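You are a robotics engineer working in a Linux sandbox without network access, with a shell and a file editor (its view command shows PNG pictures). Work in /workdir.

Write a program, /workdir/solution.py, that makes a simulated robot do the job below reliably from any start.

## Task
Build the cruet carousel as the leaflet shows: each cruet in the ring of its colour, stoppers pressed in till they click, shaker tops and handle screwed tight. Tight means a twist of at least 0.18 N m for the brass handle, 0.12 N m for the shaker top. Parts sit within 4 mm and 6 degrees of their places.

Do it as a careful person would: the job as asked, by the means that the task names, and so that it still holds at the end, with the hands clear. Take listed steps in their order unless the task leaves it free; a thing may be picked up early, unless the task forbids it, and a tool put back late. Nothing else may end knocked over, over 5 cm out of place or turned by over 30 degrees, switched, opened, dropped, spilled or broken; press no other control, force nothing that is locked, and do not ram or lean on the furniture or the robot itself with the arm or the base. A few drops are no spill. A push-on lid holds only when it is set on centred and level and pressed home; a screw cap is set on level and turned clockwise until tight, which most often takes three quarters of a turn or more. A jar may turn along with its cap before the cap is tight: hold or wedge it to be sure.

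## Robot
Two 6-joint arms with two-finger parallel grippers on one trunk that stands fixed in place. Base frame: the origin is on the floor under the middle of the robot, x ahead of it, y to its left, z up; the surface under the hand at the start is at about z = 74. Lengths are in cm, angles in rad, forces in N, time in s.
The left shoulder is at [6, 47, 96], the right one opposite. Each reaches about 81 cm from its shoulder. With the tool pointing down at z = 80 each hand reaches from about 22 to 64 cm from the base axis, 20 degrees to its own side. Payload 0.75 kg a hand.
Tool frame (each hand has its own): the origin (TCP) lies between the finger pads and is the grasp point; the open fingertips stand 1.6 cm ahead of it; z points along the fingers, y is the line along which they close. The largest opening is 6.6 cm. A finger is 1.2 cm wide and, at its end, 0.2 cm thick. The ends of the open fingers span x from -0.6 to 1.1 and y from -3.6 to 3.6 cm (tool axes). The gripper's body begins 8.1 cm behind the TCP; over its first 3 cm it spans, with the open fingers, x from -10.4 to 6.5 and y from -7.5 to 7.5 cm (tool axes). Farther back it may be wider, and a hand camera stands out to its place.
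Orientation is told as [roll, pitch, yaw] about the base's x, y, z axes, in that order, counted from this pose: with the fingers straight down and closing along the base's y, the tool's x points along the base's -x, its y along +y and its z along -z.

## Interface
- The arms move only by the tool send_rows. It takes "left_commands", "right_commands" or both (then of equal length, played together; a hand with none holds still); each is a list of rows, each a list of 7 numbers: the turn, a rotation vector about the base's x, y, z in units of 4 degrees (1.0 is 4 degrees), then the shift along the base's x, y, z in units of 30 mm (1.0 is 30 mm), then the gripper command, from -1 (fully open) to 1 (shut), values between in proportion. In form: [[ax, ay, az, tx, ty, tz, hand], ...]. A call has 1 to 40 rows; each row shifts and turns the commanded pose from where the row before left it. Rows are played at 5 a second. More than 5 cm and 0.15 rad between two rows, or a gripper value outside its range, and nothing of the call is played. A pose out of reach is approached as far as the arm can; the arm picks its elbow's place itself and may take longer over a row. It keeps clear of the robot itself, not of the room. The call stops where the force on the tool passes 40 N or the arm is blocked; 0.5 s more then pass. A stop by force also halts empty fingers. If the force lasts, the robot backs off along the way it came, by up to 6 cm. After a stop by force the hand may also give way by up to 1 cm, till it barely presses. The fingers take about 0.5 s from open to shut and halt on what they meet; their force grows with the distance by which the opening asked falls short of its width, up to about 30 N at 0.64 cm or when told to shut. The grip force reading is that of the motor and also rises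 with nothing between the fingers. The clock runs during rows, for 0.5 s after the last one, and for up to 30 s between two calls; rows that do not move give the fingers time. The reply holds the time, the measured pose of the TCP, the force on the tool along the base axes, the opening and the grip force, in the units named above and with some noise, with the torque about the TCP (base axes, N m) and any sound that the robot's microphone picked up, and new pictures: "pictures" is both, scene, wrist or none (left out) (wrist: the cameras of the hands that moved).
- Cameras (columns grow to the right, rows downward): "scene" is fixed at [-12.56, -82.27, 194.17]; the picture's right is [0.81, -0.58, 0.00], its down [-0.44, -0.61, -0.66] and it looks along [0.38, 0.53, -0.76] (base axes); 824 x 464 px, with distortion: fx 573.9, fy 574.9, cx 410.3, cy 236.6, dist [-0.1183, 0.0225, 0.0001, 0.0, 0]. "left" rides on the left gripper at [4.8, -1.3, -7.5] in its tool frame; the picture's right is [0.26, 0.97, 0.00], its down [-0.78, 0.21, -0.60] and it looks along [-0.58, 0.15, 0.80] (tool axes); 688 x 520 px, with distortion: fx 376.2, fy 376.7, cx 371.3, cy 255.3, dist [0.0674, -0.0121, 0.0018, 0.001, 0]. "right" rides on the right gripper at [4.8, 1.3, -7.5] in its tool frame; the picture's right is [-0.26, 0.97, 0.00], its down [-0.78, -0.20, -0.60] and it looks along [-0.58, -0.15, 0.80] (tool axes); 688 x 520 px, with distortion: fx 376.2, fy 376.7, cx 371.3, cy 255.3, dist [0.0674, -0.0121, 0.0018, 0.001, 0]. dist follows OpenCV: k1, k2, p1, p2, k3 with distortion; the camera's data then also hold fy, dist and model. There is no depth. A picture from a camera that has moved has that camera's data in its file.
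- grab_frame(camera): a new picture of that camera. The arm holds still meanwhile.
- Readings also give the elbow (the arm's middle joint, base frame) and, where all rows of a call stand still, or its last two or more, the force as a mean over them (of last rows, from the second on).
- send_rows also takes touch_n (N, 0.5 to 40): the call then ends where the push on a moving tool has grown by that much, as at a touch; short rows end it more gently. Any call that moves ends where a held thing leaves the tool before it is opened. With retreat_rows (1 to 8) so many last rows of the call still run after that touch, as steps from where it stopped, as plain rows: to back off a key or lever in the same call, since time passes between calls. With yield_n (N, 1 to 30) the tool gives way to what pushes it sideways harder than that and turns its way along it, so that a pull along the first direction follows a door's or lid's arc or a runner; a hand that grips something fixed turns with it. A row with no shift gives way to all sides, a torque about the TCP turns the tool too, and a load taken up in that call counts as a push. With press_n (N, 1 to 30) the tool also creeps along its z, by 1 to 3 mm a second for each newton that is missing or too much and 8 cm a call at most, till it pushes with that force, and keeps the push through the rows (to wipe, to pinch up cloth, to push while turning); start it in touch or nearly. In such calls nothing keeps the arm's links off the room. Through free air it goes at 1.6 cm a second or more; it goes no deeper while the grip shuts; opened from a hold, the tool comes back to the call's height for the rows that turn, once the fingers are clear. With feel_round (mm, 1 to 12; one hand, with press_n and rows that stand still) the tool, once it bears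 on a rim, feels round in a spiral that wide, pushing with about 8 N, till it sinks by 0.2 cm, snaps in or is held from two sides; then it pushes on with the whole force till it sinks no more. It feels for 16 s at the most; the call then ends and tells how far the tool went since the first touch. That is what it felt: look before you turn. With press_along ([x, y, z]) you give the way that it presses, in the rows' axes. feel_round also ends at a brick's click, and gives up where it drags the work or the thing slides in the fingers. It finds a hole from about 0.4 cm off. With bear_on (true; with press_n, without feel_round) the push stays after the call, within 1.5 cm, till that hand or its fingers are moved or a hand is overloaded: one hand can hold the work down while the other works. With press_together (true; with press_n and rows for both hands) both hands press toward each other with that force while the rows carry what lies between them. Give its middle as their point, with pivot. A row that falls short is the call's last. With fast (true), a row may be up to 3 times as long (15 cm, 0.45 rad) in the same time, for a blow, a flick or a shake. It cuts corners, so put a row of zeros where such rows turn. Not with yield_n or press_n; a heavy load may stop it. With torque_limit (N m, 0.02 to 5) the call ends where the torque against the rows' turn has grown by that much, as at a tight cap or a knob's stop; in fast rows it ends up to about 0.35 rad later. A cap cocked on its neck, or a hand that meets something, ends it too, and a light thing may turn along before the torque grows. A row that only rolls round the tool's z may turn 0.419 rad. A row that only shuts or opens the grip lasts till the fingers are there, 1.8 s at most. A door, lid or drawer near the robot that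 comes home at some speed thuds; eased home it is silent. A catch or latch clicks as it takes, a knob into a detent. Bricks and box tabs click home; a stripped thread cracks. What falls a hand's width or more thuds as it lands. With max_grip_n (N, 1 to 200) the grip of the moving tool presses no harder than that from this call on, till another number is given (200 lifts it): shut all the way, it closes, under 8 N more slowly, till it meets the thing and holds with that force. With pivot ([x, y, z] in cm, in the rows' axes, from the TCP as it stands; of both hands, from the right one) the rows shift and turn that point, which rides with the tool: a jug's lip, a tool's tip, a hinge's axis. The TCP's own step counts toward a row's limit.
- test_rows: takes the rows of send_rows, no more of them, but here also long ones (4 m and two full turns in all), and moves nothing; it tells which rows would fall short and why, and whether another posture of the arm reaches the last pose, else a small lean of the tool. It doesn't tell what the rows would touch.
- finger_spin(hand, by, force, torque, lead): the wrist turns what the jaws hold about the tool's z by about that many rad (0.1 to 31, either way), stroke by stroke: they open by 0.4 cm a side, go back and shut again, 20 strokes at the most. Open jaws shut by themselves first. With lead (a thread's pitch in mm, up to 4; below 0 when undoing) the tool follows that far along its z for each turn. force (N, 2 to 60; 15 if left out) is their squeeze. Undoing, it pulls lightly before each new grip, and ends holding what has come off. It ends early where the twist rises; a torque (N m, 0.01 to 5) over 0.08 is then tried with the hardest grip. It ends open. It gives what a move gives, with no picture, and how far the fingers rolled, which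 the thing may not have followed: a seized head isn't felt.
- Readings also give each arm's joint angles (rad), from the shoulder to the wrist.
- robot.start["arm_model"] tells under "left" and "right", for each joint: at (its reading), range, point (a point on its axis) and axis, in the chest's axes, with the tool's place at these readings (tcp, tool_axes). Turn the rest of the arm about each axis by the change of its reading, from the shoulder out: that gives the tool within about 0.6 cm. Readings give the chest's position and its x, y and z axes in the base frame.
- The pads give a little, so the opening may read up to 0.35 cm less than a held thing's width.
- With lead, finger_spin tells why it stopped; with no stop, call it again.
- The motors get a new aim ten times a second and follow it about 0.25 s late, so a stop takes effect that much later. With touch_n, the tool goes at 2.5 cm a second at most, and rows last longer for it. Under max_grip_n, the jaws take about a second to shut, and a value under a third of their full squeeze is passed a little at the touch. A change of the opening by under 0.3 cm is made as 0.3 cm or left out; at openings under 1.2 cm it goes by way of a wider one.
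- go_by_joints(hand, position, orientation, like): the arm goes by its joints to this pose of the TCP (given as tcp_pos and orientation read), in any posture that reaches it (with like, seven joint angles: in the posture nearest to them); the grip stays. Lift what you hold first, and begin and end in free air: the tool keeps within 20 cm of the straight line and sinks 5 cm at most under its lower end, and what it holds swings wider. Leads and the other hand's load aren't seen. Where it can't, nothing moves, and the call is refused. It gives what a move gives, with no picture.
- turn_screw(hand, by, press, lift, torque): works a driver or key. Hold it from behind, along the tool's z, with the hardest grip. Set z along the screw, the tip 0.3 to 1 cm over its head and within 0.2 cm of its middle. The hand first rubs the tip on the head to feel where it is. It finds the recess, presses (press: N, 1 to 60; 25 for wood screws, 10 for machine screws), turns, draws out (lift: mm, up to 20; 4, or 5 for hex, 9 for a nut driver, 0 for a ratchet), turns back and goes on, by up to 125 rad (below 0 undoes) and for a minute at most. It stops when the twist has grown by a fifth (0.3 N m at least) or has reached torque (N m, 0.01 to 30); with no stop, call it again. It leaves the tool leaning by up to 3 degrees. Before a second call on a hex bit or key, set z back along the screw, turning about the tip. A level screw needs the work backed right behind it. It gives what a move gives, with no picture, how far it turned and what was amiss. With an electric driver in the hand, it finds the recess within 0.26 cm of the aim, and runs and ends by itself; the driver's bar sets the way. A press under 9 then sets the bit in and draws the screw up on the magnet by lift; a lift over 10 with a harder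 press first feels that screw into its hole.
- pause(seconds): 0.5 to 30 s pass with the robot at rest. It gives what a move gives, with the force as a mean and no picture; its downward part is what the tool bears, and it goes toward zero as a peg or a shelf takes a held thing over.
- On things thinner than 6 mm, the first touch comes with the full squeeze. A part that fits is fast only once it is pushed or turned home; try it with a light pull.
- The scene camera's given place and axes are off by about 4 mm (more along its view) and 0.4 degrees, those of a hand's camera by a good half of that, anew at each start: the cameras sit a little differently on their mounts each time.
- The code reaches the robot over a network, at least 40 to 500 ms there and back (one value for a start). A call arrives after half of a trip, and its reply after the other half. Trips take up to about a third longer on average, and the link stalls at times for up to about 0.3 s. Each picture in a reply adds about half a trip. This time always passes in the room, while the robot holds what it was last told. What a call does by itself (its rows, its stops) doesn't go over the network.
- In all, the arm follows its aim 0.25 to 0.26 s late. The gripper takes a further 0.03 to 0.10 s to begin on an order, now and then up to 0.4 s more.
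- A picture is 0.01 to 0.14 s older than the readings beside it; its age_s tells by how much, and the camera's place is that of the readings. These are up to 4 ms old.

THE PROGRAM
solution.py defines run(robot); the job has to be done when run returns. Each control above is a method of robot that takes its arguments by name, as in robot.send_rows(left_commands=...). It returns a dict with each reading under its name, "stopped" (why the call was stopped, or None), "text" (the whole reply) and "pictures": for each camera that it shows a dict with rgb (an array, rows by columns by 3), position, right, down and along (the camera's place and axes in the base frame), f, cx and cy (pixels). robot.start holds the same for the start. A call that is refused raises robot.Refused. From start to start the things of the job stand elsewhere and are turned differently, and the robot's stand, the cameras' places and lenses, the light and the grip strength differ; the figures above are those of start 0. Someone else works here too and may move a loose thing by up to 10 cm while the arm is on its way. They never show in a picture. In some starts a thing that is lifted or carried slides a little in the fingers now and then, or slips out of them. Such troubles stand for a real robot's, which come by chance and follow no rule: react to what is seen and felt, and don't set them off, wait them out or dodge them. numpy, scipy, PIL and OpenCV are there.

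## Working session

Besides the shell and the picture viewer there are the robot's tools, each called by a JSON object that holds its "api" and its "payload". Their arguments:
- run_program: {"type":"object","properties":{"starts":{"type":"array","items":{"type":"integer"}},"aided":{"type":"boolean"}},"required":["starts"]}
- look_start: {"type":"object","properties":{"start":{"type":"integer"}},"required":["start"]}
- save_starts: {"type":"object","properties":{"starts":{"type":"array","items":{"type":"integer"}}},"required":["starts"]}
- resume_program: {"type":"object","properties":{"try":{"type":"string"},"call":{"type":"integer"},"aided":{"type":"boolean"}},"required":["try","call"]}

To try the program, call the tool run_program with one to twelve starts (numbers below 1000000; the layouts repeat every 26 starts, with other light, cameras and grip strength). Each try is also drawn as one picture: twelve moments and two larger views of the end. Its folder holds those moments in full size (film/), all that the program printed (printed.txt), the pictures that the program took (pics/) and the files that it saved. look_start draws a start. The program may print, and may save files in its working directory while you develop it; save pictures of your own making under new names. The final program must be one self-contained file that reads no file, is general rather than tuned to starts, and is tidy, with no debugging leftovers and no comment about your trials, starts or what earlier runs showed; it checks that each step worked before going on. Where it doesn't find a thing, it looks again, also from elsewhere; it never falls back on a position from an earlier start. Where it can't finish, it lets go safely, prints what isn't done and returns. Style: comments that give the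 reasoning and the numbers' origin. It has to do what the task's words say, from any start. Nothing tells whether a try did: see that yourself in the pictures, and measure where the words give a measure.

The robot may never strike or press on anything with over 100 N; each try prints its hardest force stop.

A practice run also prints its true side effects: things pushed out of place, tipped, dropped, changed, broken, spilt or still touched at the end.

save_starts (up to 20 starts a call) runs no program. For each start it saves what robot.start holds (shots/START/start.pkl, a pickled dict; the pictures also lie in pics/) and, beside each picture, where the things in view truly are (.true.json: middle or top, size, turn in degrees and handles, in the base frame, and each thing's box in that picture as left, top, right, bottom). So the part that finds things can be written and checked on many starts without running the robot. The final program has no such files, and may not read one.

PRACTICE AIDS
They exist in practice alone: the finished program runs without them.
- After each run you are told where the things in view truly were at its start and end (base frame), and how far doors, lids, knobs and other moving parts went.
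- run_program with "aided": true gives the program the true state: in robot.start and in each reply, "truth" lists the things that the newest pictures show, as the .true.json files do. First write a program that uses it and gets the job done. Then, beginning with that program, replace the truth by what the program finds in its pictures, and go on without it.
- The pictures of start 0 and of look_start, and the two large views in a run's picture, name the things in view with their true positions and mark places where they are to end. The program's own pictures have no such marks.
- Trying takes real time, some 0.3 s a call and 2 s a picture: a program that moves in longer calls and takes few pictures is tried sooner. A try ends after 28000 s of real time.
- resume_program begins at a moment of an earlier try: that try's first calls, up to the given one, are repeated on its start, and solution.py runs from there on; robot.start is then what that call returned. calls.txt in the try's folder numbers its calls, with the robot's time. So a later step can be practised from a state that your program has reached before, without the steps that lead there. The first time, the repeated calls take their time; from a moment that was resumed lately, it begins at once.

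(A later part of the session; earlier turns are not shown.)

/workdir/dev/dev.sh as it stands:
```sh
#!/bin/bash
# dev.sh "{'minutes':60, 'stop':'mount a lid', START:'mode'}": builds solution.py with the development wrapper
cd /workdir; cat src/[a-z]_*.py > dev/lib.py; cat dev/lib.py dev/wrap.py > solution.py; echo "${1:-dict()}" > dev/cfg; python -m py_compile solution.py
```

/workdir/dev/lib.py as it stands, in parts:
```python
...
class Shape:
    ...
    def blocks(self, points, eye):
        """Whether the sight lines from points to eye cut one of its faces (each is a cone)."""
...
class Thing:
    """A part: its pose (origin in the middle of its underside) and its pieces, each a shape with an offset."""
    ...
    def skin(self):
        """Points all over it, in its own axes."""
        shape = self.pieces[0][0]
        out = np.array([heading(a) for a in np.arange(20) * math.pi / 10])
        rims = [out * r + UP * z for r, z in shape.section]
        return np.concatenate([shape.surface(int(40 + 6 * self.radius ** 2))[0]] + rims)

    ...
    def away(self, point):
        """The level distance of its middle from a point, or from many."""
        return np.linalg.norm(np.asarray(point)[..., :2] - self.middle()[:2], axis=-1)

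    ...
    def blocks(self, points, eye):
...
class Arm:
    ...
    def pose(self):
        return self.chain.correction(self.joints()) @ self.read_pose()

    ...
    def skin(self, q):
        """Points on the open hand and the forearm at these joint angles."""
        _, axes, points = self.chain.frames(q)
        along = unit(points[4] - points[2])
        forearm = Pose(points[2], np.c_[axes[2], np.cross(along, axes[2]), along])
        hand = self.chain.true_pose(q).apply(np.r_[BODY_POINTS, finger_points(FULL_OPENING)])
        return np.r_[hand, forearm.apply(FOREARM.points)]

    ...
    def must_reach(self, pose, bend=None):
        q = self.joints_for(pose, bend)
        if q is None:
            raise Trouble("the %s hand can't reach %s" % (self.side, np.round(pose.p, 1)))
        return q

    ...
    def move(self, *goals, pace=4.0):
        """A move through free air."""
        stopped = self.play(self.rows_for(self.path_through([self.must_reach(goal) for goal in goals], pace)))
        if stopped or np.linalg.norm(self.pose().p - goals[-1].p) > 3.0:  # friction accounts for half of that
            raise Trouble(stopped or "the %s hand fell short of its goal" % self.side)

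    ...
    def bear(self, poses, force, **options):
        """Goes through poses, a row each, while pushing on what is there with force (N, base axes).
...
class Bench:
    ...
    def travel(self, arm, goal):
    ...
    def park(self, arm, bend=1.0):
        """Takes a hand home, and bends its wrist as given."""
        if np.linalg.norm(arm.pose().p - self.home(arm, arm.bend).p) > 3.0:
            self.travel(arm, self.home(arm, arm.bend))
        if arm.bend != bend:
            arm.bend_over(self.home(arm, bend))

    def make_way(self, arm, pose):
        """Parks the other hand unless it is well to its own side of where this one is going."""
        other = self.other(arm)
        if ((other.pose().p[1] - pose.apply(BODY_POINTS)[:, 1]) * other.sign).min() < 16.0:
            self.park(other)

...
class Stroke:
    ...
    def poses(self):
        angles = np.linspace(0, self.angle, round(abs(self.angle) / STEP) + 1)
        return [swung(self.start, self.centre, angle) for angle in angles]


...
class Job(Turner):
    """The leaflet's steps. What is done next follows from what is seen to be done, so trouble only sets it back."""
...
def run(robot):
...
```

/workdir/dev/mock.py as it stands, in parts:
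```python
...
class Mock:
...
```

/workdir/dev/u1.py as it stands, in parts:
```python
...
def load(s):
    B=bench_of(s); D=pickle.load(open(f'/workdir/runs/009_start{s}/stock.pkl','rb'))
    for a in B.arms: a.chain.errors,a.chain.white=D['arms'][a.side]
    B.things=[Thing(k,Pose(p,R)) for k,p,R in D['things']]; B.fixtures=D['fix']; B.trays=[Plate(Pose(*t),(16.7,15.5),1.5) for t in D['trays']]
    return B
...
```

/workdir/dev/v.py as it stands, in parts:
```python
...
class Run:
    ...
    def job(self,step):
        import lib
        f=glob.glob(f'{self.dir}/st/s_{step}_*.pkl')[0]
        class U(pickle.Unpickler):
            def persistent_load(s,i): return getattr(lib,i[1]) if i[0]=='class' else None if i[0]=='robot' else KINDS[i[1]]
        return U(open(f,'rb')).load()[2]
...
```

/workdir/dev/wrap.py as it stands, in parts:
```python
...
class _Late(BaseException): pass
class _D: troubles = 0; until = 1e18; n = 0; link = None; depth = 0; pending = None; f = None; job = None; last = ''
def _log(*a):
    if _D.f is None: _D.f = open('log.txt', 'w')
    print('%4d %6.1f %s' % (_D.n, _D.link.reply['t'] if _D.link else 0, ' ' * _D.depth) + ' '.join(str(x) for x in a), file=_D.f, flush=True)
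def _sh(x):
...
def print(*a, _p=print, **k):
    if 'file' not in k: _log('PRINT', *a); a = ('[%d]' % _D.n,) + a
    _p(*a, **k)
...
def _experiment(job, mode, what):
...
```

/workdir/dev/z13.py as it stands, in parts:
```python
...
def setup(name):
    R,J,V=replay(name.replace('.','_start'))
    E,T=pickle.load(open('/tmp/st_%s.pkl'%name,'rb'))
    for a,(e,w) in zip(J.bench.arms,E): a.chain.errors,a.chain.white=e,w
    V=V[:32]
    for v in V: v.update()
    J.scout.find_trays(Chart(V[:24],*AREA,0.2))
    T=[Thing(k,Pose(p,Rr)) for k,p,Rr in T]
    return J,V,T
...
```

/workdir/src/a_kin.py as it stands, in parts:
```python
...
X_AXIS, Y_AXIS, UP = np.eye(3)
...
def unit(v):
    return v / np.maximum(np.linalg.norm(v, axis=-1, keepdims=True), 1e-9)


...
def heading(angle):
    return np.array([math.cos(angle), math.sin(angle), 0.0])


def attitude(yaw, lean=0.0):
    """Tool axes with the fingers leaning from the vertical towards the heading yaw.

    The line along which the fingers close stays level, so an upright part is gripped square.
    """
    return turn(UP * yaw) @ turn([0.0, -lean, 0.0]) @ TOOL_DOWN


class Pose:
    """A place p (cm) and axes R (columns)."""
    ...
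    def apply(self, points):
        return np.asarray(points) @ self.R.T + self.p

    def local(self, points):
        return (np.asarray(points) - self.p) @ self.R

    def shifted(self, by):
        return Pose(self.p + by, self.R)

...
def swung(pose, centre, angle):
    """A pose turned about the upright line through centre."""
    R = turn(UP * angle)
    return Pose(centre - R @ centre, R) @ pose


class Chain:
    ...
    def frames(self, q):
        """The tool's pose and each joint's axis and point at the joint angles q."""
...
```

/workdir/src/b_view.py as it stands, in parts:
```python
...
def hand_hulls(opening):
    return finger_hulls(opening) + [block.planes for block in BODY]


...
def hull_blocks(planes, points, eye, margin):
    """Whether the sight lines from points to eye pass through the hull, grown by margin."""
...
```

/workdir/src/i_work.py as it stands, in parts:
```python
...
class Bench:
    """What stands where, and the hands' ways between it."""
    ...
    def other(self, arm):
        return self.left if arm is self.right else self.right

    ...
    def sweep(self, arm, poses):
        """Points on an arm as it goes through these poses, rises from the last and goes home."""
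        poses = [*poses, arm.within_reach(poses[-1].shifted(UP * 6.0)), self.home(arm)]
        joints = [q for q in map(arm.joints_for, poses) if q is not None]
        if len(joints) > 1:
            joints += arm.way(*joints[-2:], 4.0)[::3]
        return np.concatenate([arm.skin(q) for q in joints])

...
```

```bash
cd /workdir/dev; cat mock.py; cat wrap.py
```

```text
# the whole job on a kinematic stand-in without pictures: finds crashes and planning dead ends
from v import *
import lib,traceback
class Mock:
    class Refused(Exception): pass
    def __init__(s,J):
        s.J=J; s.r=J.bench.link.reply; s.cmd={a.side:a.read_pose() for a in J.bench.arms}; s.width=2; s.calls=0; s.pics=0; s.rows=0; s.tw=0
    def send_rows(s,**k):
        s.calls+=1; text=''
        for a in s.J.bench.arms:
            rows=k.get(a.side+'_commands')
            if not rows: continue
            assert 1<=len(rows)<=40; s.rows+=len(rows)
            for w in np.array(rows):
                assert np.linalg.norm(w[3:6]*3)<5 and np.linalg.norm(np.radians(w[:3]*4))<.15 and abs(w[6])<=1,w
                s.cmd[a.side]=s.cmd[a.side].moved(np.r_[w[3:6]*3,np.radians(w[:3]*4)])
            P=a.chain.frames(a.aim)[0] if a.aim is not None and getattr(a,'bearing_at',None) is None else a.bearing_at or s.cmd[a.side]
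            q=a.chain.solve(P,a.bend); s.r[a.side+'_tcp_pos']=list(P.p); s.r[a.side+'_orientation']=list(Rotation.from_matrix(P.R@TOOL_DOWN.T).as_euler('xyz'))
            s.r[a.side+'_joint angles']=list(np.insert(q,2,0)); g=rows[-1][6]
            s.r[a.side+'_grip_width']=s.width if g==1 else (1-g)*3.3
            s.r[a.side+'_ft_torque']=[0,0,s.tw]
        return dict(stopped=None,text=s.text)
    def go_by_joints(s,hand,position,orientation,like):
        a=[a for a in s.J.bench.arms if a.side==hand][0]; s.calls+=1; a.aim=np.array(like)[Chain.JOINTS]
        s.r[hand+'_tcp_pos'],s.r[hand+'_orientation'],s.r[hand+'_joint angles']=position,orientation,like; s.cmd[hand]=a.read_pose()
        assert np.linalg.norm(a.chain.frames(a.aim)[0].twist_to(a.read_pose()))<1e-3
        return dict(stopped=None,text='')
    text=''
    def grab_frame(s,camera):
        s.pics+=1
        return dict(stopped=None,text='',pictures={camera:dict(rgb=np.zeros((8,8,3),np.uint8),position=[0,0,100],right=[1,0,0],down=[0,1,0],along=[0,0,1],f=376,cx=4,cy=4)})
lib.fit=lambda loose,*a,**k:{t:.6 for g,_ in loose for t in g}
lib.scan=lambda *a,**k:None; lib.find_spin=lambda *a,**k:None; lib.best_twist=lambda t,tw,*a:(np.zeros(6),.5); lib.showing_through=lambda *a:0
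Carousel.count_rings=lambda *a:None; Scout.looks_right=lambda *a:True
def rr(s,v): s.rings=list(np.random.default_rng(1).permutation(CRUETS)); s.rings=[str(x) for x in s.rings]
Carousel.read_rings=rr; Scout.find=lambda s,k:None
co,be,pr=Hands.close_on,Arm.bear,Turner.press
def close_on(s,arm,kind,goal,force): M.width=GRIPS[kind][0]-.15; return co(s,arm,kind,goal,force)
def bear(s,poses,force,**k):
    s.bearing_at=s.chain.frames(s.must_reach(poses[-1]))[0]
    loose=[(t,x) for t,x in M.J.carousel.seats.items() if x.loose]
    if loose:
        t,x=loose[0]; end={'handle':33,'top':9.4}.get(t.kind,99); M.tw=.06+(.25 if x.turned>end-.5 else 0)+(.2 if x.turned>end else 0)
        M.text='heard: snap' if t.kind=='stopper' and -force[2]>14 else ''
    r=be(s,poses,force,**k); M.text=''; s.bearing_at=None; return r
Hands.close_on,Arm.bear=close_on,bear
def note(cls,name,f):
    o=getattr(cls,name)
    def g(s,*a,**k):
        r=o(s,*a,**k); OUT.append(f(r,*a)); return r
    setattr(cls,name,g)
lean=lambda R: math.acos(np.clip(-R[2,2],-1,1))
note(Hands,'mount',lambda r,t,s,p:'%s%s%.2f%s'%(t.kind[:3],p.arm.side[0].upper(),lean(p.grip.R),'' if p.opening>=open_for(t.kind) else '<%.1f m%.1f>'%((p.opening-GRIPS[t.kind][0])/2,p.merit)))
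note(Hands,'set_up',lambda r,t:'(setup %s)'%t.kind)
note(Turner,'spin_stroke',lambda r,a,*b:'(spin %.1f/%.1f)'%(r.angle,a))
note(Turner,'screw_stroke',lambda r,a:'[%s%.1f/%.1f]'%(r.arm and r.arm.side[0].upper(),-r.angle,lean(r.start.R) if r.arm else 9))
note(Turner,'hold_shaker',lambda r,t:(a:=M.J.bench.holder) and '{%s %s yaw%.0f in%.2f}'%(a.side[0].upper(),t.pose.p[:2].round(),math.degrees(math.atan2(a.pose().R[1,2],a.pose().R[0,2])),a.pose().R[:,2]@unit((M.J.carousel.foot.pose.p-t.pose.p)*[1,1,0])))
note(Turner,'press',lambda r,a:'press'); note(Turner,'drag',lambda r,a:'drag%s'%a[:2])
note(Bench,'watch',lambda r,*a:'' if M.J.bench.observer else 'NOWATCH')
def rewall(J):
    b=J.bench; F=b.fixtures; old=(F[:,2]==.5)&(F[:,3]==75.25)
    if old.any():
        b.fixtures=F[~old]
        for t in b.trays: b.add_fixtures(t.border(0.4,0.25)[0],0.35,75.25)
if __name__=='__main__':
  for name in sys.argv[1:]:
    R=Run(name.replace('.','_start')); J=R.job(1); J.bench.holder=None; rewall(J); M=J.bench.link.robot=Mock(J); OUT=[]; t0=time.process_time()
    lib.print=lambda *a:OUT.append('\n   !%s'%a)
    for a in J.bench.arms: a.bearing_at=None
    lib.Job=lambda r:J
    try:
        run(None)
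        if os.environ.get('LEAN'):
            for t in list(J.carousel.seats):
                if t.kind in CRUETS: J.carousel.seats[t].loose=True; run(None)
    except Exception: OUT.append(traceback.format_exc())
    lib.Job=Job
    print(name,'cpu %.0f calls %d rows %d pics %d'%(time.process_time()-t0,M.calls,M.rows,M.pics),' '.join(filter(None,OUT)),flush=True)


# ---------------------------------------------------------------- development wrapper
import pickle as _pk, time as _tm, os as _os, glob as _gl, sys as _sy, traceback as _tb, resource as _rs
np.set_printoptions(precision=2, suppress=True, linewidth=220)
class _Late(BaseException): pass
class _D: troubles = 0; until = 1e18; n = 0; link = None; depth = 0; pending = None; f = None; job = None; last = ''
def _log(*a):
    if _D.f is None: _D.f = open('log.txt', 'w')
    print('%4d %6.1f %s' % (_D.n, _D.link.reply['t'] if _D.link else 0, ' ' * _D.depth) + ' '.join(str(x) for x in a), file=_D.f, flush=True)
def _sh(x):
    if isinstance(x, Arm): return x.side[0].upper()
    if isinstance(x, Thing): return '%s%s' % (x.kind, x.pose.p) + ('' if x.pose.tilt() < .03 else '/%.0fdeg' % math.degrees(x.pose.tilt()))
    if isinstance(x, Pose): return '%s/%.2f' % (x.p, math.acos(np.clip(-x.R[2, 2], -1, 1)))
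    if isinstance(x, Seat): return 'seat%s' % x.place()
    if isinstance(x, Plan): return 'plan(%.2f %s %s)' % (x.merit, x.arm and x.arm.side[0], x.grip and '%.2f' % math.acos(np.clip(-x.grip.R[2, 2], -1, 1)))
    if isinstance(x, Stroke): return 'stroke(%.2f %s %s %.2f %s)' % (x.merit, x.arm and x.arm.side[0], x.thing and x.thing.kind, x.angle, x.start and _sh(x.start))
    if isinstance(x, (float, np.floating)): return '%.2f' % x
    if isinstance(x, np.ndarray): return str(x) if x.ndim == 1 else '.'
    if isinstance(x, (list, tuple)): return '[%s]' % ' '.join(map(_sh, x)) if len(x) < 4 else '[%d]' % len(x)
    if isinstance(x, (View, Chart)): return 'v'
    return str(x)
def _trace(cls, names, after=None):
    for name in names.split():
        if not hasattr(cls, name): continue
        def make(fn, name):
            def wrapped(self, *a, **k):
                _log('>' + name, *map(_sh, ((self,) if isinstance(self, Arm) else ()) + a)); _D.depth += 1; c = _tm.process_time()
                try: r = fn(self, *a, **k)
                finally: _D.depth -= 1
                c = _tm.process_time() - c
                if r is not None or c > 5: _log('<' + name, _sh(r), 'cpu %.0f' % c if c > 2 else '')
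                return r
            return wrapped
        setattr(cls, name, make(getattr(cls, name), name))
def _after(cls, names, fn):
    for name in names.split():
        def make(old, name):
            def wrapped(self, *a, **k):
                r = old(self, *a, **k); s = fn(self, r, *a, **k)
                if s: _log('.' + name, s)
                return r
            return wrapped
        if hasattr(cls, name): setattr(cls, name, make(getattr(cls, name), name))
def _miss(arm, goal):
    pt = arm.hold.p if arm.held else np.zeros(3)
    return '%s miss %s F %s' % (_sh(arm), np.round(10 * (arm.pose().apply(pt) - goal.apply(pt)), 1), np.array(arm.reading('wrist_force')))
_after(Arm, 'approach push', lambda s, r, g, *a, **k: _miss(s, g) + ' z %.2f' % g.p[2])
_after(Arm, 'bear', lambda s, r, p, f, **k: _miss(s, p[-1]) + ' n %d f %.0f w %.2f tw %.3f' % (len(p), np.linalg.norm(f), s.opening, np.dot(s.reading('ft_torque'), s.read_pose().R[:, 2]) / s.read_pose().R[2, 2]))
_after(Arm, 'shut', lambda s, r, *a: 'w %.2f grip %.1f' % (s.opening, s.reading('finger_force')))
_after(Hands, 'look', lambda s, r, arm, *a: '%s hold %s tilt %.1f w %.2f' % (r, arm.hold.p, math.degrees(arm.held_pose().tilt()), arm.opening))
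_after(Carousel, 'measure', lambda s, r, v, t, seat: '%s %s off %s tilt %.1f' % (t.kind, r, np.round(10 * (t.pose.p - seat.place()), 1), math.degrees(t.pose.tilt())))
_after(Scout, 'take_stock', lambda s, r: ' '.join(_sh(t) for t in s.bench.things))
_after(Bench, 'watch', lambda s, r, *a: s.observer and _sh(s.observer) + _sh(s.observer.pose()) or 'none')
_after(Carousel, 'read_rings', lambda s, r, *a: str(s.rings))
_trace(Scout, 'take_stock spot miss')
_after(Wrench, 'turn', lambda s, r, *a: 'turned %.2f surplus %.2f loose %s' % (s.seat.turned, s.surplus, s.seat.loose))
_trace(Bench, 'park'); _trace(Arm, 'bend_over')
_after(Arm, 'bend_over', lambda s, r, g: _miss(s, g) + ' q %s' % s.joints())
_trace(Hands, 'pick let_go insert mount put_down put_back set_up')
_trace(Turner, 'hover_over drag spin_stroke spin screw_stroke screw press settle present hold_shaker withdraw')
_trace(Job, 'review overview free_hand')
_close0 = Hands.close_on
def _close(self, arm, *a):
    try: return _close0(self, arm, *a)
    finally:
        if arm.bend < 0: arm.look(); _log('HOLD', _miss(arm, a[1]), 'q', arm.joints())
Hands.close_on = _close
_look0, _fit0, _call0 = Arm.look, fit, Link.call
def _look(self):
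    v = _look0(self); v.n, v.side = _D.n, self.side
    with open('views.pkl', 'ab') as f:
        _pk.dump(dict(n=v.n, side=v.side, q=v.q, tool=(v.read_tool.p, v.read_tool.R), opening=v.opening, read=(v.read.p, v.read.R), focal=v.focal, centre=v.centre, dist=v.dist), f)
    return v
Arm.look = _look
def fit(loose, views, others=(), *a, **k):
    before = [g[0].pose.p.copy() for g, _ in loose]
    r = _fit0(loose, views, others, *a, **k)
    if len(views) <= 4:
        _log('  fit', ' '.join('%s %.2f' % (t.kind[:4], x) for t, x in r.items()), *[np.round(10 * (g[0].pose.p - b), 1) for (g, _), b in zip(loose, before)])
        _D.pending = dict(views=[(v.n, v.side, [(p.p, p.R) for p, _ in v.other_hands]) for v in views], arms={x.side: (x.chain.errors.copy(), x.chain.white) for x in _D.job.bench.arms},
                          things=[(t.kind, t.pose.p.copy(), t.pose.R.copy(), t in r) for t in dict.fromkeys([*r, *others])])
    return r
def _call(self, name, **k):
    _D.link = self
    if _D.pending:
        with open('fits.pkl', 'ab') as f: _pk.dump(_D.pending, f)
        _D.pending = None
    if _tm.time() > _D.until: _D.until += 1e9; raise _Late()
    _D.n += 1
    r = _call0(self, name, **k)
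    odd = [l for l in r['text'].splitlines() if l.startswith('heard')] + ([r['stopped']] if r['stopped'] else [])
    if odd: _log('!!', *odd)
    with open('calls.pkl', 'ab') as f: _pk.dump((_D.n, name, k, {a: b for a, b in r.items() if a != 'pictures'}), f)
    return r
Link.call = _call
def print(*a, _p=print, **k):
    if 'file' not in k: _log('PRINT', *a); a = ('[%d]' % _D.n,) + a
    _p(*a, **k)
class _P(_pk.Pickler):
    def persistent_id(self, o):
        if isinstance(o, type) and globals().get(o.__name__) is o: return ('class', o.__name__)
        if o is _D.link.robot: return ('robot', 0)
        for k, v in KINDS.items():
            if o is v: return ('kind', k)
class _U(_pk.Unpickler):
    def persistent_load(self, i):
        return globals()[i[1]] if i[0] == 'class' else _D.robot if i[0] == 'robot' else KINDS[i[1]]
_run0 = run
def run(robot):
    _D.robot = robot
    first = 0
    if robot.start['t'] > 0:
        key = np.r_[robot.start['left_tcp_pos'], robot.start['right_tcp_pos'], robot.start['t'] / 10]
        def far(f): return np.linalg.norm(np.array(_os.path.basename(f)[:-4].split('_')[3:], float) - key)
        f = min(sorted(_gl.glob('/workdir/runs/*/st/s_*.pkl'), reverse=True), key=far)
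        first, _D.n, job = _U(open(f, 'rb')).load(); job.bench.link.reply.update(robot.start)
        print('resumed', f[14:34], 'gap %.2f' % far(f))
    else:
        job = Job(robot)
    _D.job, _D.link = job, job.bench.link
    _os.makedirs('st', exist_ok=True)
    cfg = eval(open('/workdir/dev/cfg').read()); start = int(_os.getcwd().split('start')[-1])
    _D.until = _tm.time() + 60 * cfg.get('minutes', 70); _D.k = first; mode = cfg.get(start, '')
    global ORDER
    if cfg.get('short'): ORDER = (('cage',), ('platter',), ('salt', 'pepper'), ('top',))
    if mode == 'over': Wrench.PROOF = 2.5
    advance = Job.advance
    def stepped(self):
        R = _D.link.reply; R.pop('pictures', None)
        key = np.r_[R['left_tcp_pos'], R['right_tcp_pos'], R['t'] / 10]
        with open('st/s_%d_%d_%s.pkl' % (_D.k, _D.n, '_'.join('%.2f' % x for x in key)), 'wb') as f: _P(f).dump((_D.k, _D.n, job))
        what = self.steps_left()[0][0] if self.checked else 'check'
        _log('== STEP', _D.k, what, 'cpu %.0f' % _tm.process_time(), 'MB', _rs.getrusage(0).ru_maxrss // 1024, 'min %.1f' % ((_tm.time() - t0) / 60)); _D.k += 1
        if what == cfg.get('stop') or _D.troubles > cfg.get('troubles', 7): raise _Late()
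        try:
            if not (mode and _experiment(self, mode, what)): advance(self)
        except Trouble: _D.troubles += 1; raise
        except Exception:
            _D.troubles += 3
            _log(_tb.format_exc()); raise Trouble('CRASH ' + _tb.format_exc()[-300:])
    Job.advance = stepped; t0 = _tm.time(); Job.__new__ = lambda *a: job; Job.__init__ = lambda *a: None
    try:
        _run0(robot)
        if mode.startswith('lean'):
            for word in mode.split()[1:]:
                kind, off, ang = word.split(':'); C = job.carousel; cruet = [t for t in C.seats if t.kind == kind][0]
                _log('== LEAN', word)
                try:
                    st = job.spin_stroke(0.0, [cruet]); arm = st.arm
                    g = st.start.shifted(job.hover_over(arm, cruet, st.poses(), st.opening)); job.close_on(arm, kind, g, 30)
                    g = arm.pose(); d = cruet.pose.p - C.foot.pose.p; side = heading(math.atan2(d[1], d[0]) + float(ang)) * float(off)
                    arm.lower(g.shifted(UP * 1.1), pace=0.3); arm.lower(g.shifted(UP * 1.1 + side), pace=0.3); arm.lower(g.shifted(UP * 0.8 + side), pace=0.2)
                    job.let_go(arm)
                except Trouble as e: print('lean', e)
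                job.checked = False; _run0(robot)
    except _Late: print('wrapper stop')
    _log('== END cpu %.0f' % _tm.process_time(), 'MB', _rs.getrusage(0).ru_maxrss // 1024, 'min %.1f' % ((_tm.time() - t0) / 60))
def _lay(job, thing, flip):
    for yaws in (np.arange(12) * math.pi / 6,):
        spots = job.free_spots(thing, job.bench.arms)
        if flip: frames = [f for s in spots for f in frames_at(s + UP * thing.height, -UP)]
        else: frames = [f for s in spots[:2] for y in yaws for p in [resting(thing.kind, rests(thing.kind)[1], s, y)] for f in frames_at(p.p, p.R[:, 2])]
        plan = job.bench.plan(thing, frames, 3.0); _log('lay', _sh(plan))
        if plan.sound():
            job.pick(thing, plan); job.put_down(plan.arm, plan.put, (plan.put @ plan.grip).R); return True
def _experiment(job, mode, what):
    if mode == 'presslid' and what == 'mount a stopper' and not hasattr(job, 'did'):
        job.did = 1; lid = [t for t in job.carousel.seats if t.kind == 'lid'][0]
        try: job.press(lid); print('LID CLICKED')
        except Trouble as e: print('LID:', e)
        return True
    if mode.startswith('topple') and what == 'place the foot':
        for word in mode.split()[1:]:
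            kind = word.rstrip('!'); _log('== TOPPLE', word)
            for stage in range(7):
                try:
                    for arm in job.bench.arms:
                        if stage: job.free_hand(arm)
                    job.scout.find(job.missing([kind]))
                    thing = min(job.unmounted(kind), key=lambda t: t.pose.R[2, 2])
                    if stage == 0:
                        if thing.upright(): _lay(job, thing, False)
                        if word[-1] == '!': _lay(job, thing, True)
                        job.scout.miss(thing)
                    elif thing.upright(): print('UP', word, stage); break
                    else: job.set_up(thing)
                except (Trouble, ValueError) as e: print('topple', word, stage, repr(e))
        raise _Late()
```

```bash
cd /workdir/dev; cat /tmp/z10a.txt /tmp/z10b.txt | tail -n +1 | cut -c1-200 | tail -8; cat > z15.py <<'E'
import mock,sys
from mock import *
import importlib.util
src=open('src_old9/i_work.py').read(); ns=dict(vars(lib)); exec(src,ns); oldwatch=ns['Bench'].watch
w=Bench.watch; ST=[]
def stats(b,worker,point,poses,pose):
    arm=b.other(worker); sweep=cKDTree(b.sweep(worker,poses)); tool=poses[0]
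    ring = np.array([point + heading(a) for a in np.arange(12) * math.pi / 6])
    around = [thing for thing in b.things if thing is not worker.held and 2.5 < thing.away(point) < 20]
    eye = pose.apply(arm.eye)
    hidden = [thing.blocks(ring, eye) for thing in around]+[hull_blocks(planes, tool.local(ring), tool.local(eye), 0.1) for planes in hand_hulls(3.0)]
    return sweep.query(arm.skin(arm.must_reach(pose)))[0].min(),np.any(hidden,axis=0).mean(),np.linalg.norm(eye-point),np.linalg.norm(np.cross(unit(eye - point), unit(tool.apply(worker.eye) - point)))
def watch(b,worker,point,poses):
    arm=b.other(worker)
    if arm is b.holder: return w(b,worker,point,poses)
    got=[arm.pose()]; keep=b.observer
    b.travel=lambda a,g:got.append(g); b.park=lambda a,*x: got.append(None) if a is arm else 0
    oldwatch(b,worker,point,poses); del b.travel,b.park; b.observer=keep
    t0=time.process_time(); w(b,worker,point,poses); t0=time.process_time()-t0
    o=stats(b,worker,point,poses,got[-1]) if got[-1] else [np.nan]*4
    n=stats(b,worker,point,poses,arm.pose()) if b.observer else [np.nan]*4
    ST.append([*o,*n,t0,worker.held is not None])
Bench.watch=watch
for name in sys.argv[1:]:
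    R=Run(name.replace('.','_start')); J=R.job(1); J.bench.holder=None
    E,T=pickle.load(open('/tmp/st_%s.pkl'%name,'rb'))
    for a,(e,wh) in zip(J.bench.arms,E): a.chain.errors=e
    J.bench.things=[Thing(k,Pose(p,Rr)) for k,p,Rr in T]; J.carousel.foot=J.bench.things[0]
    M=mock.M=J.bench.link.robot=Mock(J); OUT=mock.OUT=[]; t0=time.process_time(); ST.clear()
    lib.print=lambda *a:OUT.append('\n   !%s'%a)
    for a in J.bench.arms: a.bearing_at=None
    lib.Job=lambda r:J
    try: run(None)
    except Exception: OUT.append(traceback.format_exc())
    lib.Job=Job
    print(name,'cpu %.0f calls %d rows %d pics %d'%(time.process_time()-t0,M.calls,M.rows,M.pics),' '.join(filter(None,OUT)),flush=True)
    S=np.array(ST,float)
    for held in (1,0):
        s=S[S[:,-1]==held]; print('  held',held,len(s),'mean',np.nanmean(s,axis=0),'min apart',np.nanmin(s[:,[0,4]],axis=0),'n<3',(s[:,[0,4]]<3).sum(0),'nan',np.isnan(s[:,[0,4]]).sum(0),flush=True)
E
export OMP_NUM_THREADS=1 OPENBLAS_NUM_THREADS=1
(python z15.py 033.93 033.96 032.55 > /tmp/a.txt 2>&1 &) ; python z15.py 033.95 033.103 033.101 > /tmp/b.txt 2>&1; sleep 10; cat /tmp/a.txt /tmp/b.txt
```

```text
033.93 21 78s foot 0.55 cage 0.53 plat 0.58 soy 0.40 vine 0.46 chil 0.50 salt 0.58 pepp 0.46 hand 0.63 lid 0.49 top 0.55 top 0.53 coll 0.64 stop 0.51 stop/90 0.38
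033.96 21 69s foot 0.58 cage 0.53 plat 0.56 soy 0.40 vine 0.48 chil 0.52 salt 0.56 pepp 0.45 hand 0.58 lid 0.52 top 0.66 top 0.58 coll 0.57 stop 0.49 stop/90 0.40
033.80 21 41s foot 0.60 cage 0.68 plat 0.51 soy 0.51 vine 0.52 chil 0.58 salt 0.60 pepp 0.53 hand 0.54 lid 0.57 top 0.69 top 0.68 coll 0.58 stop 0.66 stop 0.65
032.55 21 63s foot 0.59 cage 0.59 plat 0.60 soy 0.42 vine 0.58 chil 0.55 salt 0.60 pepp 0.49 hand 0.64 lid 0.57 top 0.63 top 0.58 coll 0.61 stop 0.60 stop/90 0.43
033.95 21 48s foot 0.61 cage 0.73 plat 0.57 soy 0.54 vine 0.58 chil 0.62 salt 0.61 pepp 0.50 hand 0.58 lid 0.60 top 0.62 top 0.61 coll 0.62 stop 0.61 stop/90 0.38
033.98 21 77s foot 0.54 cage 0.61 plat 0.52 soy 0.42 vine 0.46 chil 0.59 salt 0.52 pepp 0.46 hand 0.57 lid 0.55 top 0.59 top 0.57 coll 0.59 stop 0.51 stop/90 0.40
033.101 21 63s foot 0.59 cage 0.53 plat 0.50 soy 0.49 vine 0.52 chil 0.55 salt 0.56 pepp 0.49 hand 0.51 lid 0.55 top 0.65 top 0.61 coll 0.59 stop 0.59 stop/90 0.41
033.93 cpu 58 calls 704 rows 4588 pics 193 drag[38.  -0.5] cagR0.15 balL0.00 balL0.00 balL0.15 balL0.30 (spin -2.3/-2.3) balL0.00 balL0.00 plaL0.15 colL0.00 hanL0.15 [R2.8/0.1] [R2.8/0.1] [R2.8/0.1] [R2.8/0.1] [R2.8/0.1] [R2.8/0.1] [R2.8/0.1] [R2.8/0.1] [R2.8/0.1] [R2.8/0.1] [R3.0/0.1] [R3.0/0.1] [R3.0/0.1] salR0.00 chiR0.00 pepR0.00 vinR0.30 (spin -2.9/-2.9) soyR0.15 (spin -2.5/-2.5) lidR0.00 stoR0.00 press (setup stopper) (setup stopper) (spin 2.5/2.5) stoR0.00 press topR0.00 (spin -0.3/-0.3) [L5.2/0.0] [L5.2/0.0] {L [32.  3.] yaw-75 in0.72} [R1.5/0.0] NOWATCH (spin 2.8/2.8) topR0.00 (spin -1.6/-1.6) [L5.2/0.0] [L5.2/0.0] {L [32.  3.] yaw-75 in0.75} [R1.9/0.2] NOWATCH 
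   !The carousel is built.
  held 1 20 mean [ 5.55  0.08 30.9   0.94  6.81  0.07 32.7   0.94  0.12  1.  ] min apart [2.62 4.88] n<3 [5 0] nan [0 0]
  held 0 27 mean [ 6.06  0.11 29.07  0.83  6.09  0.1  29.29  0.83  0.13  0.  ] min apart [4.91 5.12] n<3 [0 0] nan [0 0]
033.96 cpu 50 calls 626 rows 4037 pics 163 drag[33.16  5.  ] cagR0.15 balL0.00 balL0.00 balL0.00 balL0.00 balL0.00 balL0.00 plaL0.00 colL0.00 hanL0.00 [L5.2/0.0] [L5.2/0.0] [L5.2/0.0] [L5.2/0.0] [L5.2/0.0] [L5.2/0.0] [L5.2/0.0] [L5.2/0.0] salR0.00 pepR0.15 chiR0.30 (spin 2.5/2.5) vinR0.15 soyR0.30 lidR0.00 stoR0.00 press (setup stopper) (setup stopper) stoR0.15 press (spin -2.5/-2.5) NOWATCH topR0.00 [R5.2/0.0] [R5.2/0.0] {R [30. -1.] yaw90 in0.88} [L2.3/0.2] NOWATCH topR0.00 [L3.0/0.1] [L3.0/0.1] [L5.2/0.0] {R [38.  0.] yaw120 in0.96} [L2.5/0.3] NOWATCH 
   !The carousel is built.
  held 1 20 mean [ 6.12  0.04 32.4   0.95  6.71  0.05 33.    0.96  0.11  1.  ] min apart [2.82 4.8 ] n<3 [1 0] nan [0 0]
  held 0 18 mean [ 7.4   0.08 32.72  0.71  7.4   0.08 32.72  0.71  0.14  0.  ] min apart [4.98 4.98] n<3 [0 0] nan [1 1]
032.55 cpu 43 calls 644 rows 4190 pics 173 drag[42.76  4.5 ] cagR0.45 balL0.00 balL0.00 balL0.00 balL0.00 (spin -2.2/-2.2) balL0.00 balL0.00 plaL0.15 colL0.00 hanL0.30 [L5.2/0.0] [L5.2/0.0] [L5.2/0.0] [L5.2/0.0] [L5.2/0.0] [L5.2/0.0] [L5.2/0.0] [L5.2/0.0] salR0.30 chiR0.45 (spin -1.7/-1.7) pepR0.15 soyR0.75 (spin -2.5/-2.5) vinR0.60 lidR0.30 stoR0.00 press (setup stopper) stoR0.30 press (spin -2.5/-2.5) topR0.00 [R5.2/0.0] [R5.2/0.0] {R [39. -1.] yaw60 in0.99} [L1.3/0.2] NOWATCH (spin -1.3/-1.3) topR0.00 [R5.2/0.0] [R5.2/0.0] {R [39. -1.] yaw60 in0.99} [L1.3/0.2] NOWATCH 
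   !The carousel is built.
  held 1 20 mean [ 5.22  0.12 29.1   0.93  7.31  0.1  31.5   0.95  0.11  1.  ] min apart [2.64 4.89] n<3 [5 0] nan [0 0]
  held 0 20 mean [ 7.23  0.05 31.25  0.71  7.36  0.05 31.55  0.71  0.13  0.  ] min apart [3.75 4.97] n<3 [0 0] nan [0 0]
033.95 cpu 59 calls 667 rows 4591 pics 179 drag[33.36 -0.5 ] cagR0.00 balL0.00 balL0.00 balL0.00 balL0.00 balL0.00 (spin 2.9/2.9) balL0.00 plaL0.00 colL0.00 hanL0.00 [R5.2/0.0] [R5.2/0.0] [R5.2/0.0] [R5.2/0.0] [R5.2/0.0] [R5.2/0.0] [R5.2/0.0] [R5.2/0.0] salR0.00 chiR0.00 pepR0.00 vinR0.15 (spin -2.8/-2.8) soyR0.15 (spin -2.5/-2.5) lidR0.00 stoR0.00 press (setup stopper) (setup stopper) (spin 2.5/2.5) stoR0.00 press topR0.00 (spin -0.8/-0.8) [L5.2/0.0] [L5.2/0.0] {L [30.  5.] yaw-90 in0.83} [R2.1/0.2] NOWATCH (spin -3.0/-3.0) topR0.00 [R5.2/0.0] [R5.2/0.0] {R [30. -6.] yaw90 in0.85} [L2.2/0.3] NOWATCH 
   !The carousel is built.
  held 1 20 mean [ 5.94  0.02 32.7   0.95  6.43  0.04 33.    0.94  0.12  1.  ] min apart [2.77 4.81] n<3 [1 0] nan [0 0]
  held 0 21 mean [ 7.25  0.14 32.2   0.88  7.25  0.14 32.2   0.88  0.13  0.  ] min apart [5.49 5.49] n<3 [0 0] nan [0 0]
033.103 cpu 53 calls 654 rows 4369 pics 175 drag[37.96 -4.5 ] cagR0.00 balL0.00 balL0.00 balL0.15 balL0.15 (spin 2.7/2.7) balL0.00 balL0.15 plaL0.30 colL0.30 hanL0.30 [R5.2/0.0] [R5.2/0.0] [R5.2/0.0] [R5.2/0.0] [R5.2/0.0] [R5.2/0.0] [R5.2/0.0] [R5.2/0.0] salR0.00 chiR0.00 pepR0.00 vinR0.00 (spin -2.9/-2.9) soyR0.15 lidR0.15 stoR0.00 press (setup stopper) (setup stopper) stoR0.00 press topR0.00 (spin -0.5/-0.5) [L5.2/0.0] [L5.2/0.0] {L [33.  1.] yaw-75 in0.89} [R2.2/0.2] NOWATCH (spin 3.0/3.0) topR0.00 (spin -1.8/-1.8) [L5.2/0.0] [L5.2/0.0] {L [34.  1.] yaw-75 in0.91} [R2.2/0.2] NOWATCH 
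   !The carousel is built.
  held 1 20 mean [ 6.51  0.04 32.1   0.94  6.77  0.04 32.4   0.95  0.11  1.  ] min apart [2.72 4.81] n<3 [1 0] nan [0 0]
  held 0 20 mean [ 6.95  0.05 32.16  0.8   7.07  0.05 32.45  0.8   0.14  0.  ] min apart [3.49 3.49] n<3 [0 0] nan [0 0]
033.101 cpu 54 calls 667 rows 4545 pics 179 drag[38.56 -4.5 ] cagR0.00 balL0.00 balL0.00 balL0.15 (spin 1.9/1.9) balL0.00 balL0.15 (spin 2.1/2.1) balL0.00 plaL0.30 colL0.15 hanL0.30 [R5.2/0.0] [R5.2/0.0] [R5.2/0.0] [R5.2/0.0] [R5.2/0.0] [R5.2/0.0] [R5.2/0.0] [R5.2/0.0] salR0.00 chiR0.00 pepR0.00 vinR0.30 (spin -3.0/-3.0) soyR0.30 lidR0.15 stoR0.00 press (setup stopper) (setup stopper) stoR0.00 press topR0.00 (spin -0.5/-0.5) [L5.2/0.0] [L5.2/0.0] {L [34.  1.] yaw-75 in0.89} [R2.2/0.2] NOWATCH (spin 3.0/3.0) topR0.00 (spin -1.8/-1.8) [L5.2/0.0] [L5.2/0.0] {L [34.  1.] yaw-75 in0.91} [R1.8/0.1] NOWATCH 
   !The carousel is built.
  held 1 20 mean [ 6.29  0.04 32.1   0.94  6.84  0.04 32.7   0.95  0.12  1.  ] min apart [2.76 4.83] n<3 [2 0] nan [0 0]
  held 0 21 mean [ 7.    0.05 31.35  0.79  7.23  0.05 31.63  0.79  0.14  0.  ] min apart [3.95 4.92] n<3 [0 0] nan [0 0]
```

```bash
cd /workdir/dev; python - <<'E'
s=open('wrap.py').read()
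s=s.replace("""def _experiment(job, mode, what):
""","""def _experiment(job, mode, what):
    if mode.startswith('tangle'):
        b = job.bench; obs, wk = (b.left, b.right) if mode == 'tangle' else (b.right, b.left); s = obs.sign
        qo, qw = np.array([1.4, .54, 1.04, -.31, 1.43, 1.03]), np.array([1.09, .97, .62, 0, 1.58, 2.77])
        O, W = obs.chain.frames(qo)[0], wk.chain.frames(qw)[0]; _log(_sh(O), _sh(W))
        b.park(wk); b.park(obs); b.travel(obs, O); b.observer = obs
        W0 = swung(W, np.array([37.15, -0.71 * s, 0]), 2.2 * s); W0.p[2] = W.p[2] = 85.3
        wk.move(W0.shifted(UP * 5), W0); wk.bear([swung(W0, np.array([37.15, -0.71 * s, 0]), -a * s) for a in np.arange(32) * .071], 0 * UP)
        _log('AT', _sh(wk.pose()), _sh(obs.pose()))
        for k in range(4):
            try:
                if k:
                    job.checked = False; _advance0(job); _log('AT', _sh(wk.pose()), _sh(obs.pose()))
                b.make_way(wk, Pose([37, 0, 100], attitude(0)))
                print('FREE', k); break
            except Trouble as e: print('tangle', k, e, _D.link.reply['text'][-200:])
        raise _Late()
""").replace("_run0 = run\n","_run0 = run; _advance0 = Job.advance\n")
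open('wrap.py','w').write(s)
E
./dev.sh "{0:'tangle',9:'tangle2','minutes':6}"; python - <<'E'
import json,glob
for s in (0,9):
  for f in glob.glob('/workdir/shots/%d/pics/*scene*.true.json'%s):
    T=json.load(open(f)); T=T['things'] if isinstance(T,dict) else T
    print(s,[(t['name'],t['centre']) for t in T if t['centre'][0]<48 and abs(t['centre'][1])<16])
E
```

```text
0 [('carousel foot', [45.5, -11.8, 78.6]), ('steel ball', [30.7, 9.9, 75.5]), ('steel ball', [30.6, 5.3, 75.5]), ('bamboo platter', [47.7, 12.8, 76.1])]
9 [('steel ball', [46.3, 14.6, 75.5]), ('steel ball', [46.3, 10.0, 75.5])]
```

{"api": "run_program", "payload": {"starts": [0,9], "aided": true}}

```text
start 0: the program ran to its end; ended at 33 s after 11 calls; force stops 0; side effects: none; picture: runs/034_start0/film.png
truly, at the start (base frame, cm): carousel foot middle [45.5, -11.8, 78.6], turned 74.0 degrees; ball cage middle [53.6, -49.0, 75.4], turned -90.0 degrees; steel ball middle [31.0, 28.3, 75.5], turned -91.0 degrees; steel ball middle [30.9, 23.7, 75.5], turned -91.0 degrees; steel ball middle [30.8, 19.1, 75.5], turned -91.0 degrees; steel ball middle [34.8, 26.9, 75.5], turned -64.0 degrees; steel ball middle [30.7, 9.9, 75.5], turned -91.0 degrees; steel ball middle [30.6, 5.3, 75.5], turned -91.0 degrees; bamboo platter middle [47.7, 12.8, 76.1], turned -91.0 degrees; brass collar middle [41.7, 27.2, 74.9], turned -39.0 degrees; soy bottle middle [56.0, -31.3, 78.3], turned -126.0 degrees; vinegar bottle middle [57.3, -37.7, 78.3], turned -90.0 degrees; chilli pot middle [49.3, -30.3, 76.9], turned -90.0 degrees; chilli pot lid middle [33.0, -30.2, 75.9], turned -89.0 degrees; salt shaker middle [49.3, -37.7, 77.5], turned -90.0 degrees; pepper shaker middle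 [41.0, -30.3, 77.5], turned -90.0 degrees
truly, at the end (base frame, cm): carousel foot middle [45.5, -11.8, 78.6], turned 74.0 degrees; ball cage middle [53.6, -49.0, 75.4], turned -90.0 degrees; steel ball middle [31.0, 28.3, 75.5], turned -91.0 degrees; steel ball middle [30.9, 23.7, 75.5], turned -91.0 degrees; steel ball middle [30.8, 19.1, 75.5], turned -91.0 degrees; steel ball middle [34.8, 26.9, 75.5], turned -64.0 degrees; steel ball middle [30.7, 9.9, 75.5], turned -91.0 degrees; steel ball middle [30.6, 5.3, 75.5], turned -91.0 degrees; bamboo platter middle [47.7, 12.8, 76.1], turned -91.0 degrees; brass collar middle [41.7, 27.2, 74.9], turned -39.0 degrees; soy bottle middle [56.0, -31.3, 78.3], turned -126.0 degrees; vinegar bottle middle [57.3, -37.7, 78.3], turned -90.0 degrees; chilli pot middle [49.3, -30.3, 76.9], turned -90.0 degrees; chilli pot lid middle [33.0, -30.2, 75.9], turned -89.0 degrees; salt shaker middle [49.3, -37.7, 77.5], turned -90.0 degrees; pepper shaker middle [41.0, -30.3, 77.5], turned -90.0 degrees
[6] tangle 0 the right hand fell short of its goal 
right_elbow: [3.19, -46.92, 126.48]
right joints allow a turn about the tool's z of: [4.363, -1.745]
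chest position: [-0.0, 0.0, 95.99]
chest axes: [[1.0, 0.0, 0.0], [0.0, 1.0, 0.0], [0.0, 0.0, 1.0]]
[11] FREE 1
[11] wrapper stop

start 9: the program ran to its end; ended at 36 s after 11 calls; force stops 0; side effects: none; picture: runs/034_start9/film.png
truly, at the start (base frame, cm): carousel foot middle [57.4, -5.2, 78.6], turned -170.0 degrees; ball cage middle [68.6, -44.0, 75.4], turned -90.0 degrees; steel ball middle [46.3, 33.0, 75.5], turned -90.0 degrees; steel ball middle [50.3, 22.1, 75.5], turned -49.0 degrees; steel ball middle [46.3, 23.8, 75.5], turned -90.0 degrees; steel ball middle [46.3, 19.2, 75.5], turned -90.0 degrees; steel ball middle [46.3, 14.6, 75.5], turned -90.0 degrees; steel ball middle [46.3, 10.0, 75.5], turned -90.0 degrees; bamboo platter middle [63.3, 17.7, 76.1], turned -90.0 degrees; brass collar middle [61.2, 34.1, 74.9], turned 150.0 degrees; soy bottle middle [71.6, -27.2, 78.3], turned -2.0 degrees; vinegar bottle middle [72.3, -32.7, 78.3], turned -90.0 degrees; chilli pot middle [63.0, -23.4, 76.9], turned 42.0 degrees; chilli pot lid middle [53.2, -33.6, 75.9], turned 160.0 degrees; salt shaker middle [53.3, -48.4, 77.5], turned 32.0 degrees; pepper shaker middle [56.0, -25.3, 77.5], turned -90.0 degrees
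truly, at the end (base frame, cm): carousel foot middle [57.4, -5.2, 78.6], turned -170.0 degrees; ball cage middle [68.6, -44.0, 75.4], turned -90.0 degrees; steel ball middle [46.3, 33.0, 75.5], turned -90.0 degrees; steel ball middle [50.3, 22.1, 75.5], turned -49.0 degrees; steel ball middle [46.3, 23.8, 75.5], turned -90.0 degrees; steel ball middle [46.3, 19.2, 75.5], turned -90.0 degrees; steel ball middle [46.3, 14.6, 75.5], turned -90.0 degrees; steel ball middle [46.3, 10.0, 75.5], turned -90.0 degrees; bamboo platter middle [63.3, 17.7, 76.1], turned -90.0 degrees; brass collar middle [61.2, 34.1, 74.9], turned 150.0 degrees; soy bottle middle [71.6, -27.2, 78.3], turned -2.0 degrees; vinegar bottle middle [72.3, -32.7, 78.3], turned -90.0 degrees; chilli pot middle [63.0, -23.4, 76.9], turned 42.0 degrees; chilli pot lid middle [53.2, -33.6, 75.9], turned 160.0 degrees; salt shaker middle [53.3, -48.4, 77.5], turned 32.0 degrees; pepper shaker middle [56.0, -25.3, 77.5], turned -90.0 degrees
[6] tangle 0 the left hand fell short of its goal ]
right_elbow: [9.51, -26.3, 118.21]
left joints allow a turn about the tool's z of: [1.745, -4.189]
chest position: [0.0, -0.01, 96.01]
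chest axes: [[1.0, 0.0, 0.0], [0.0, 1.0, 0.0], [0.0, 0.0, 1.0]]
[11] FREE 1
[11] wrapper stop
```

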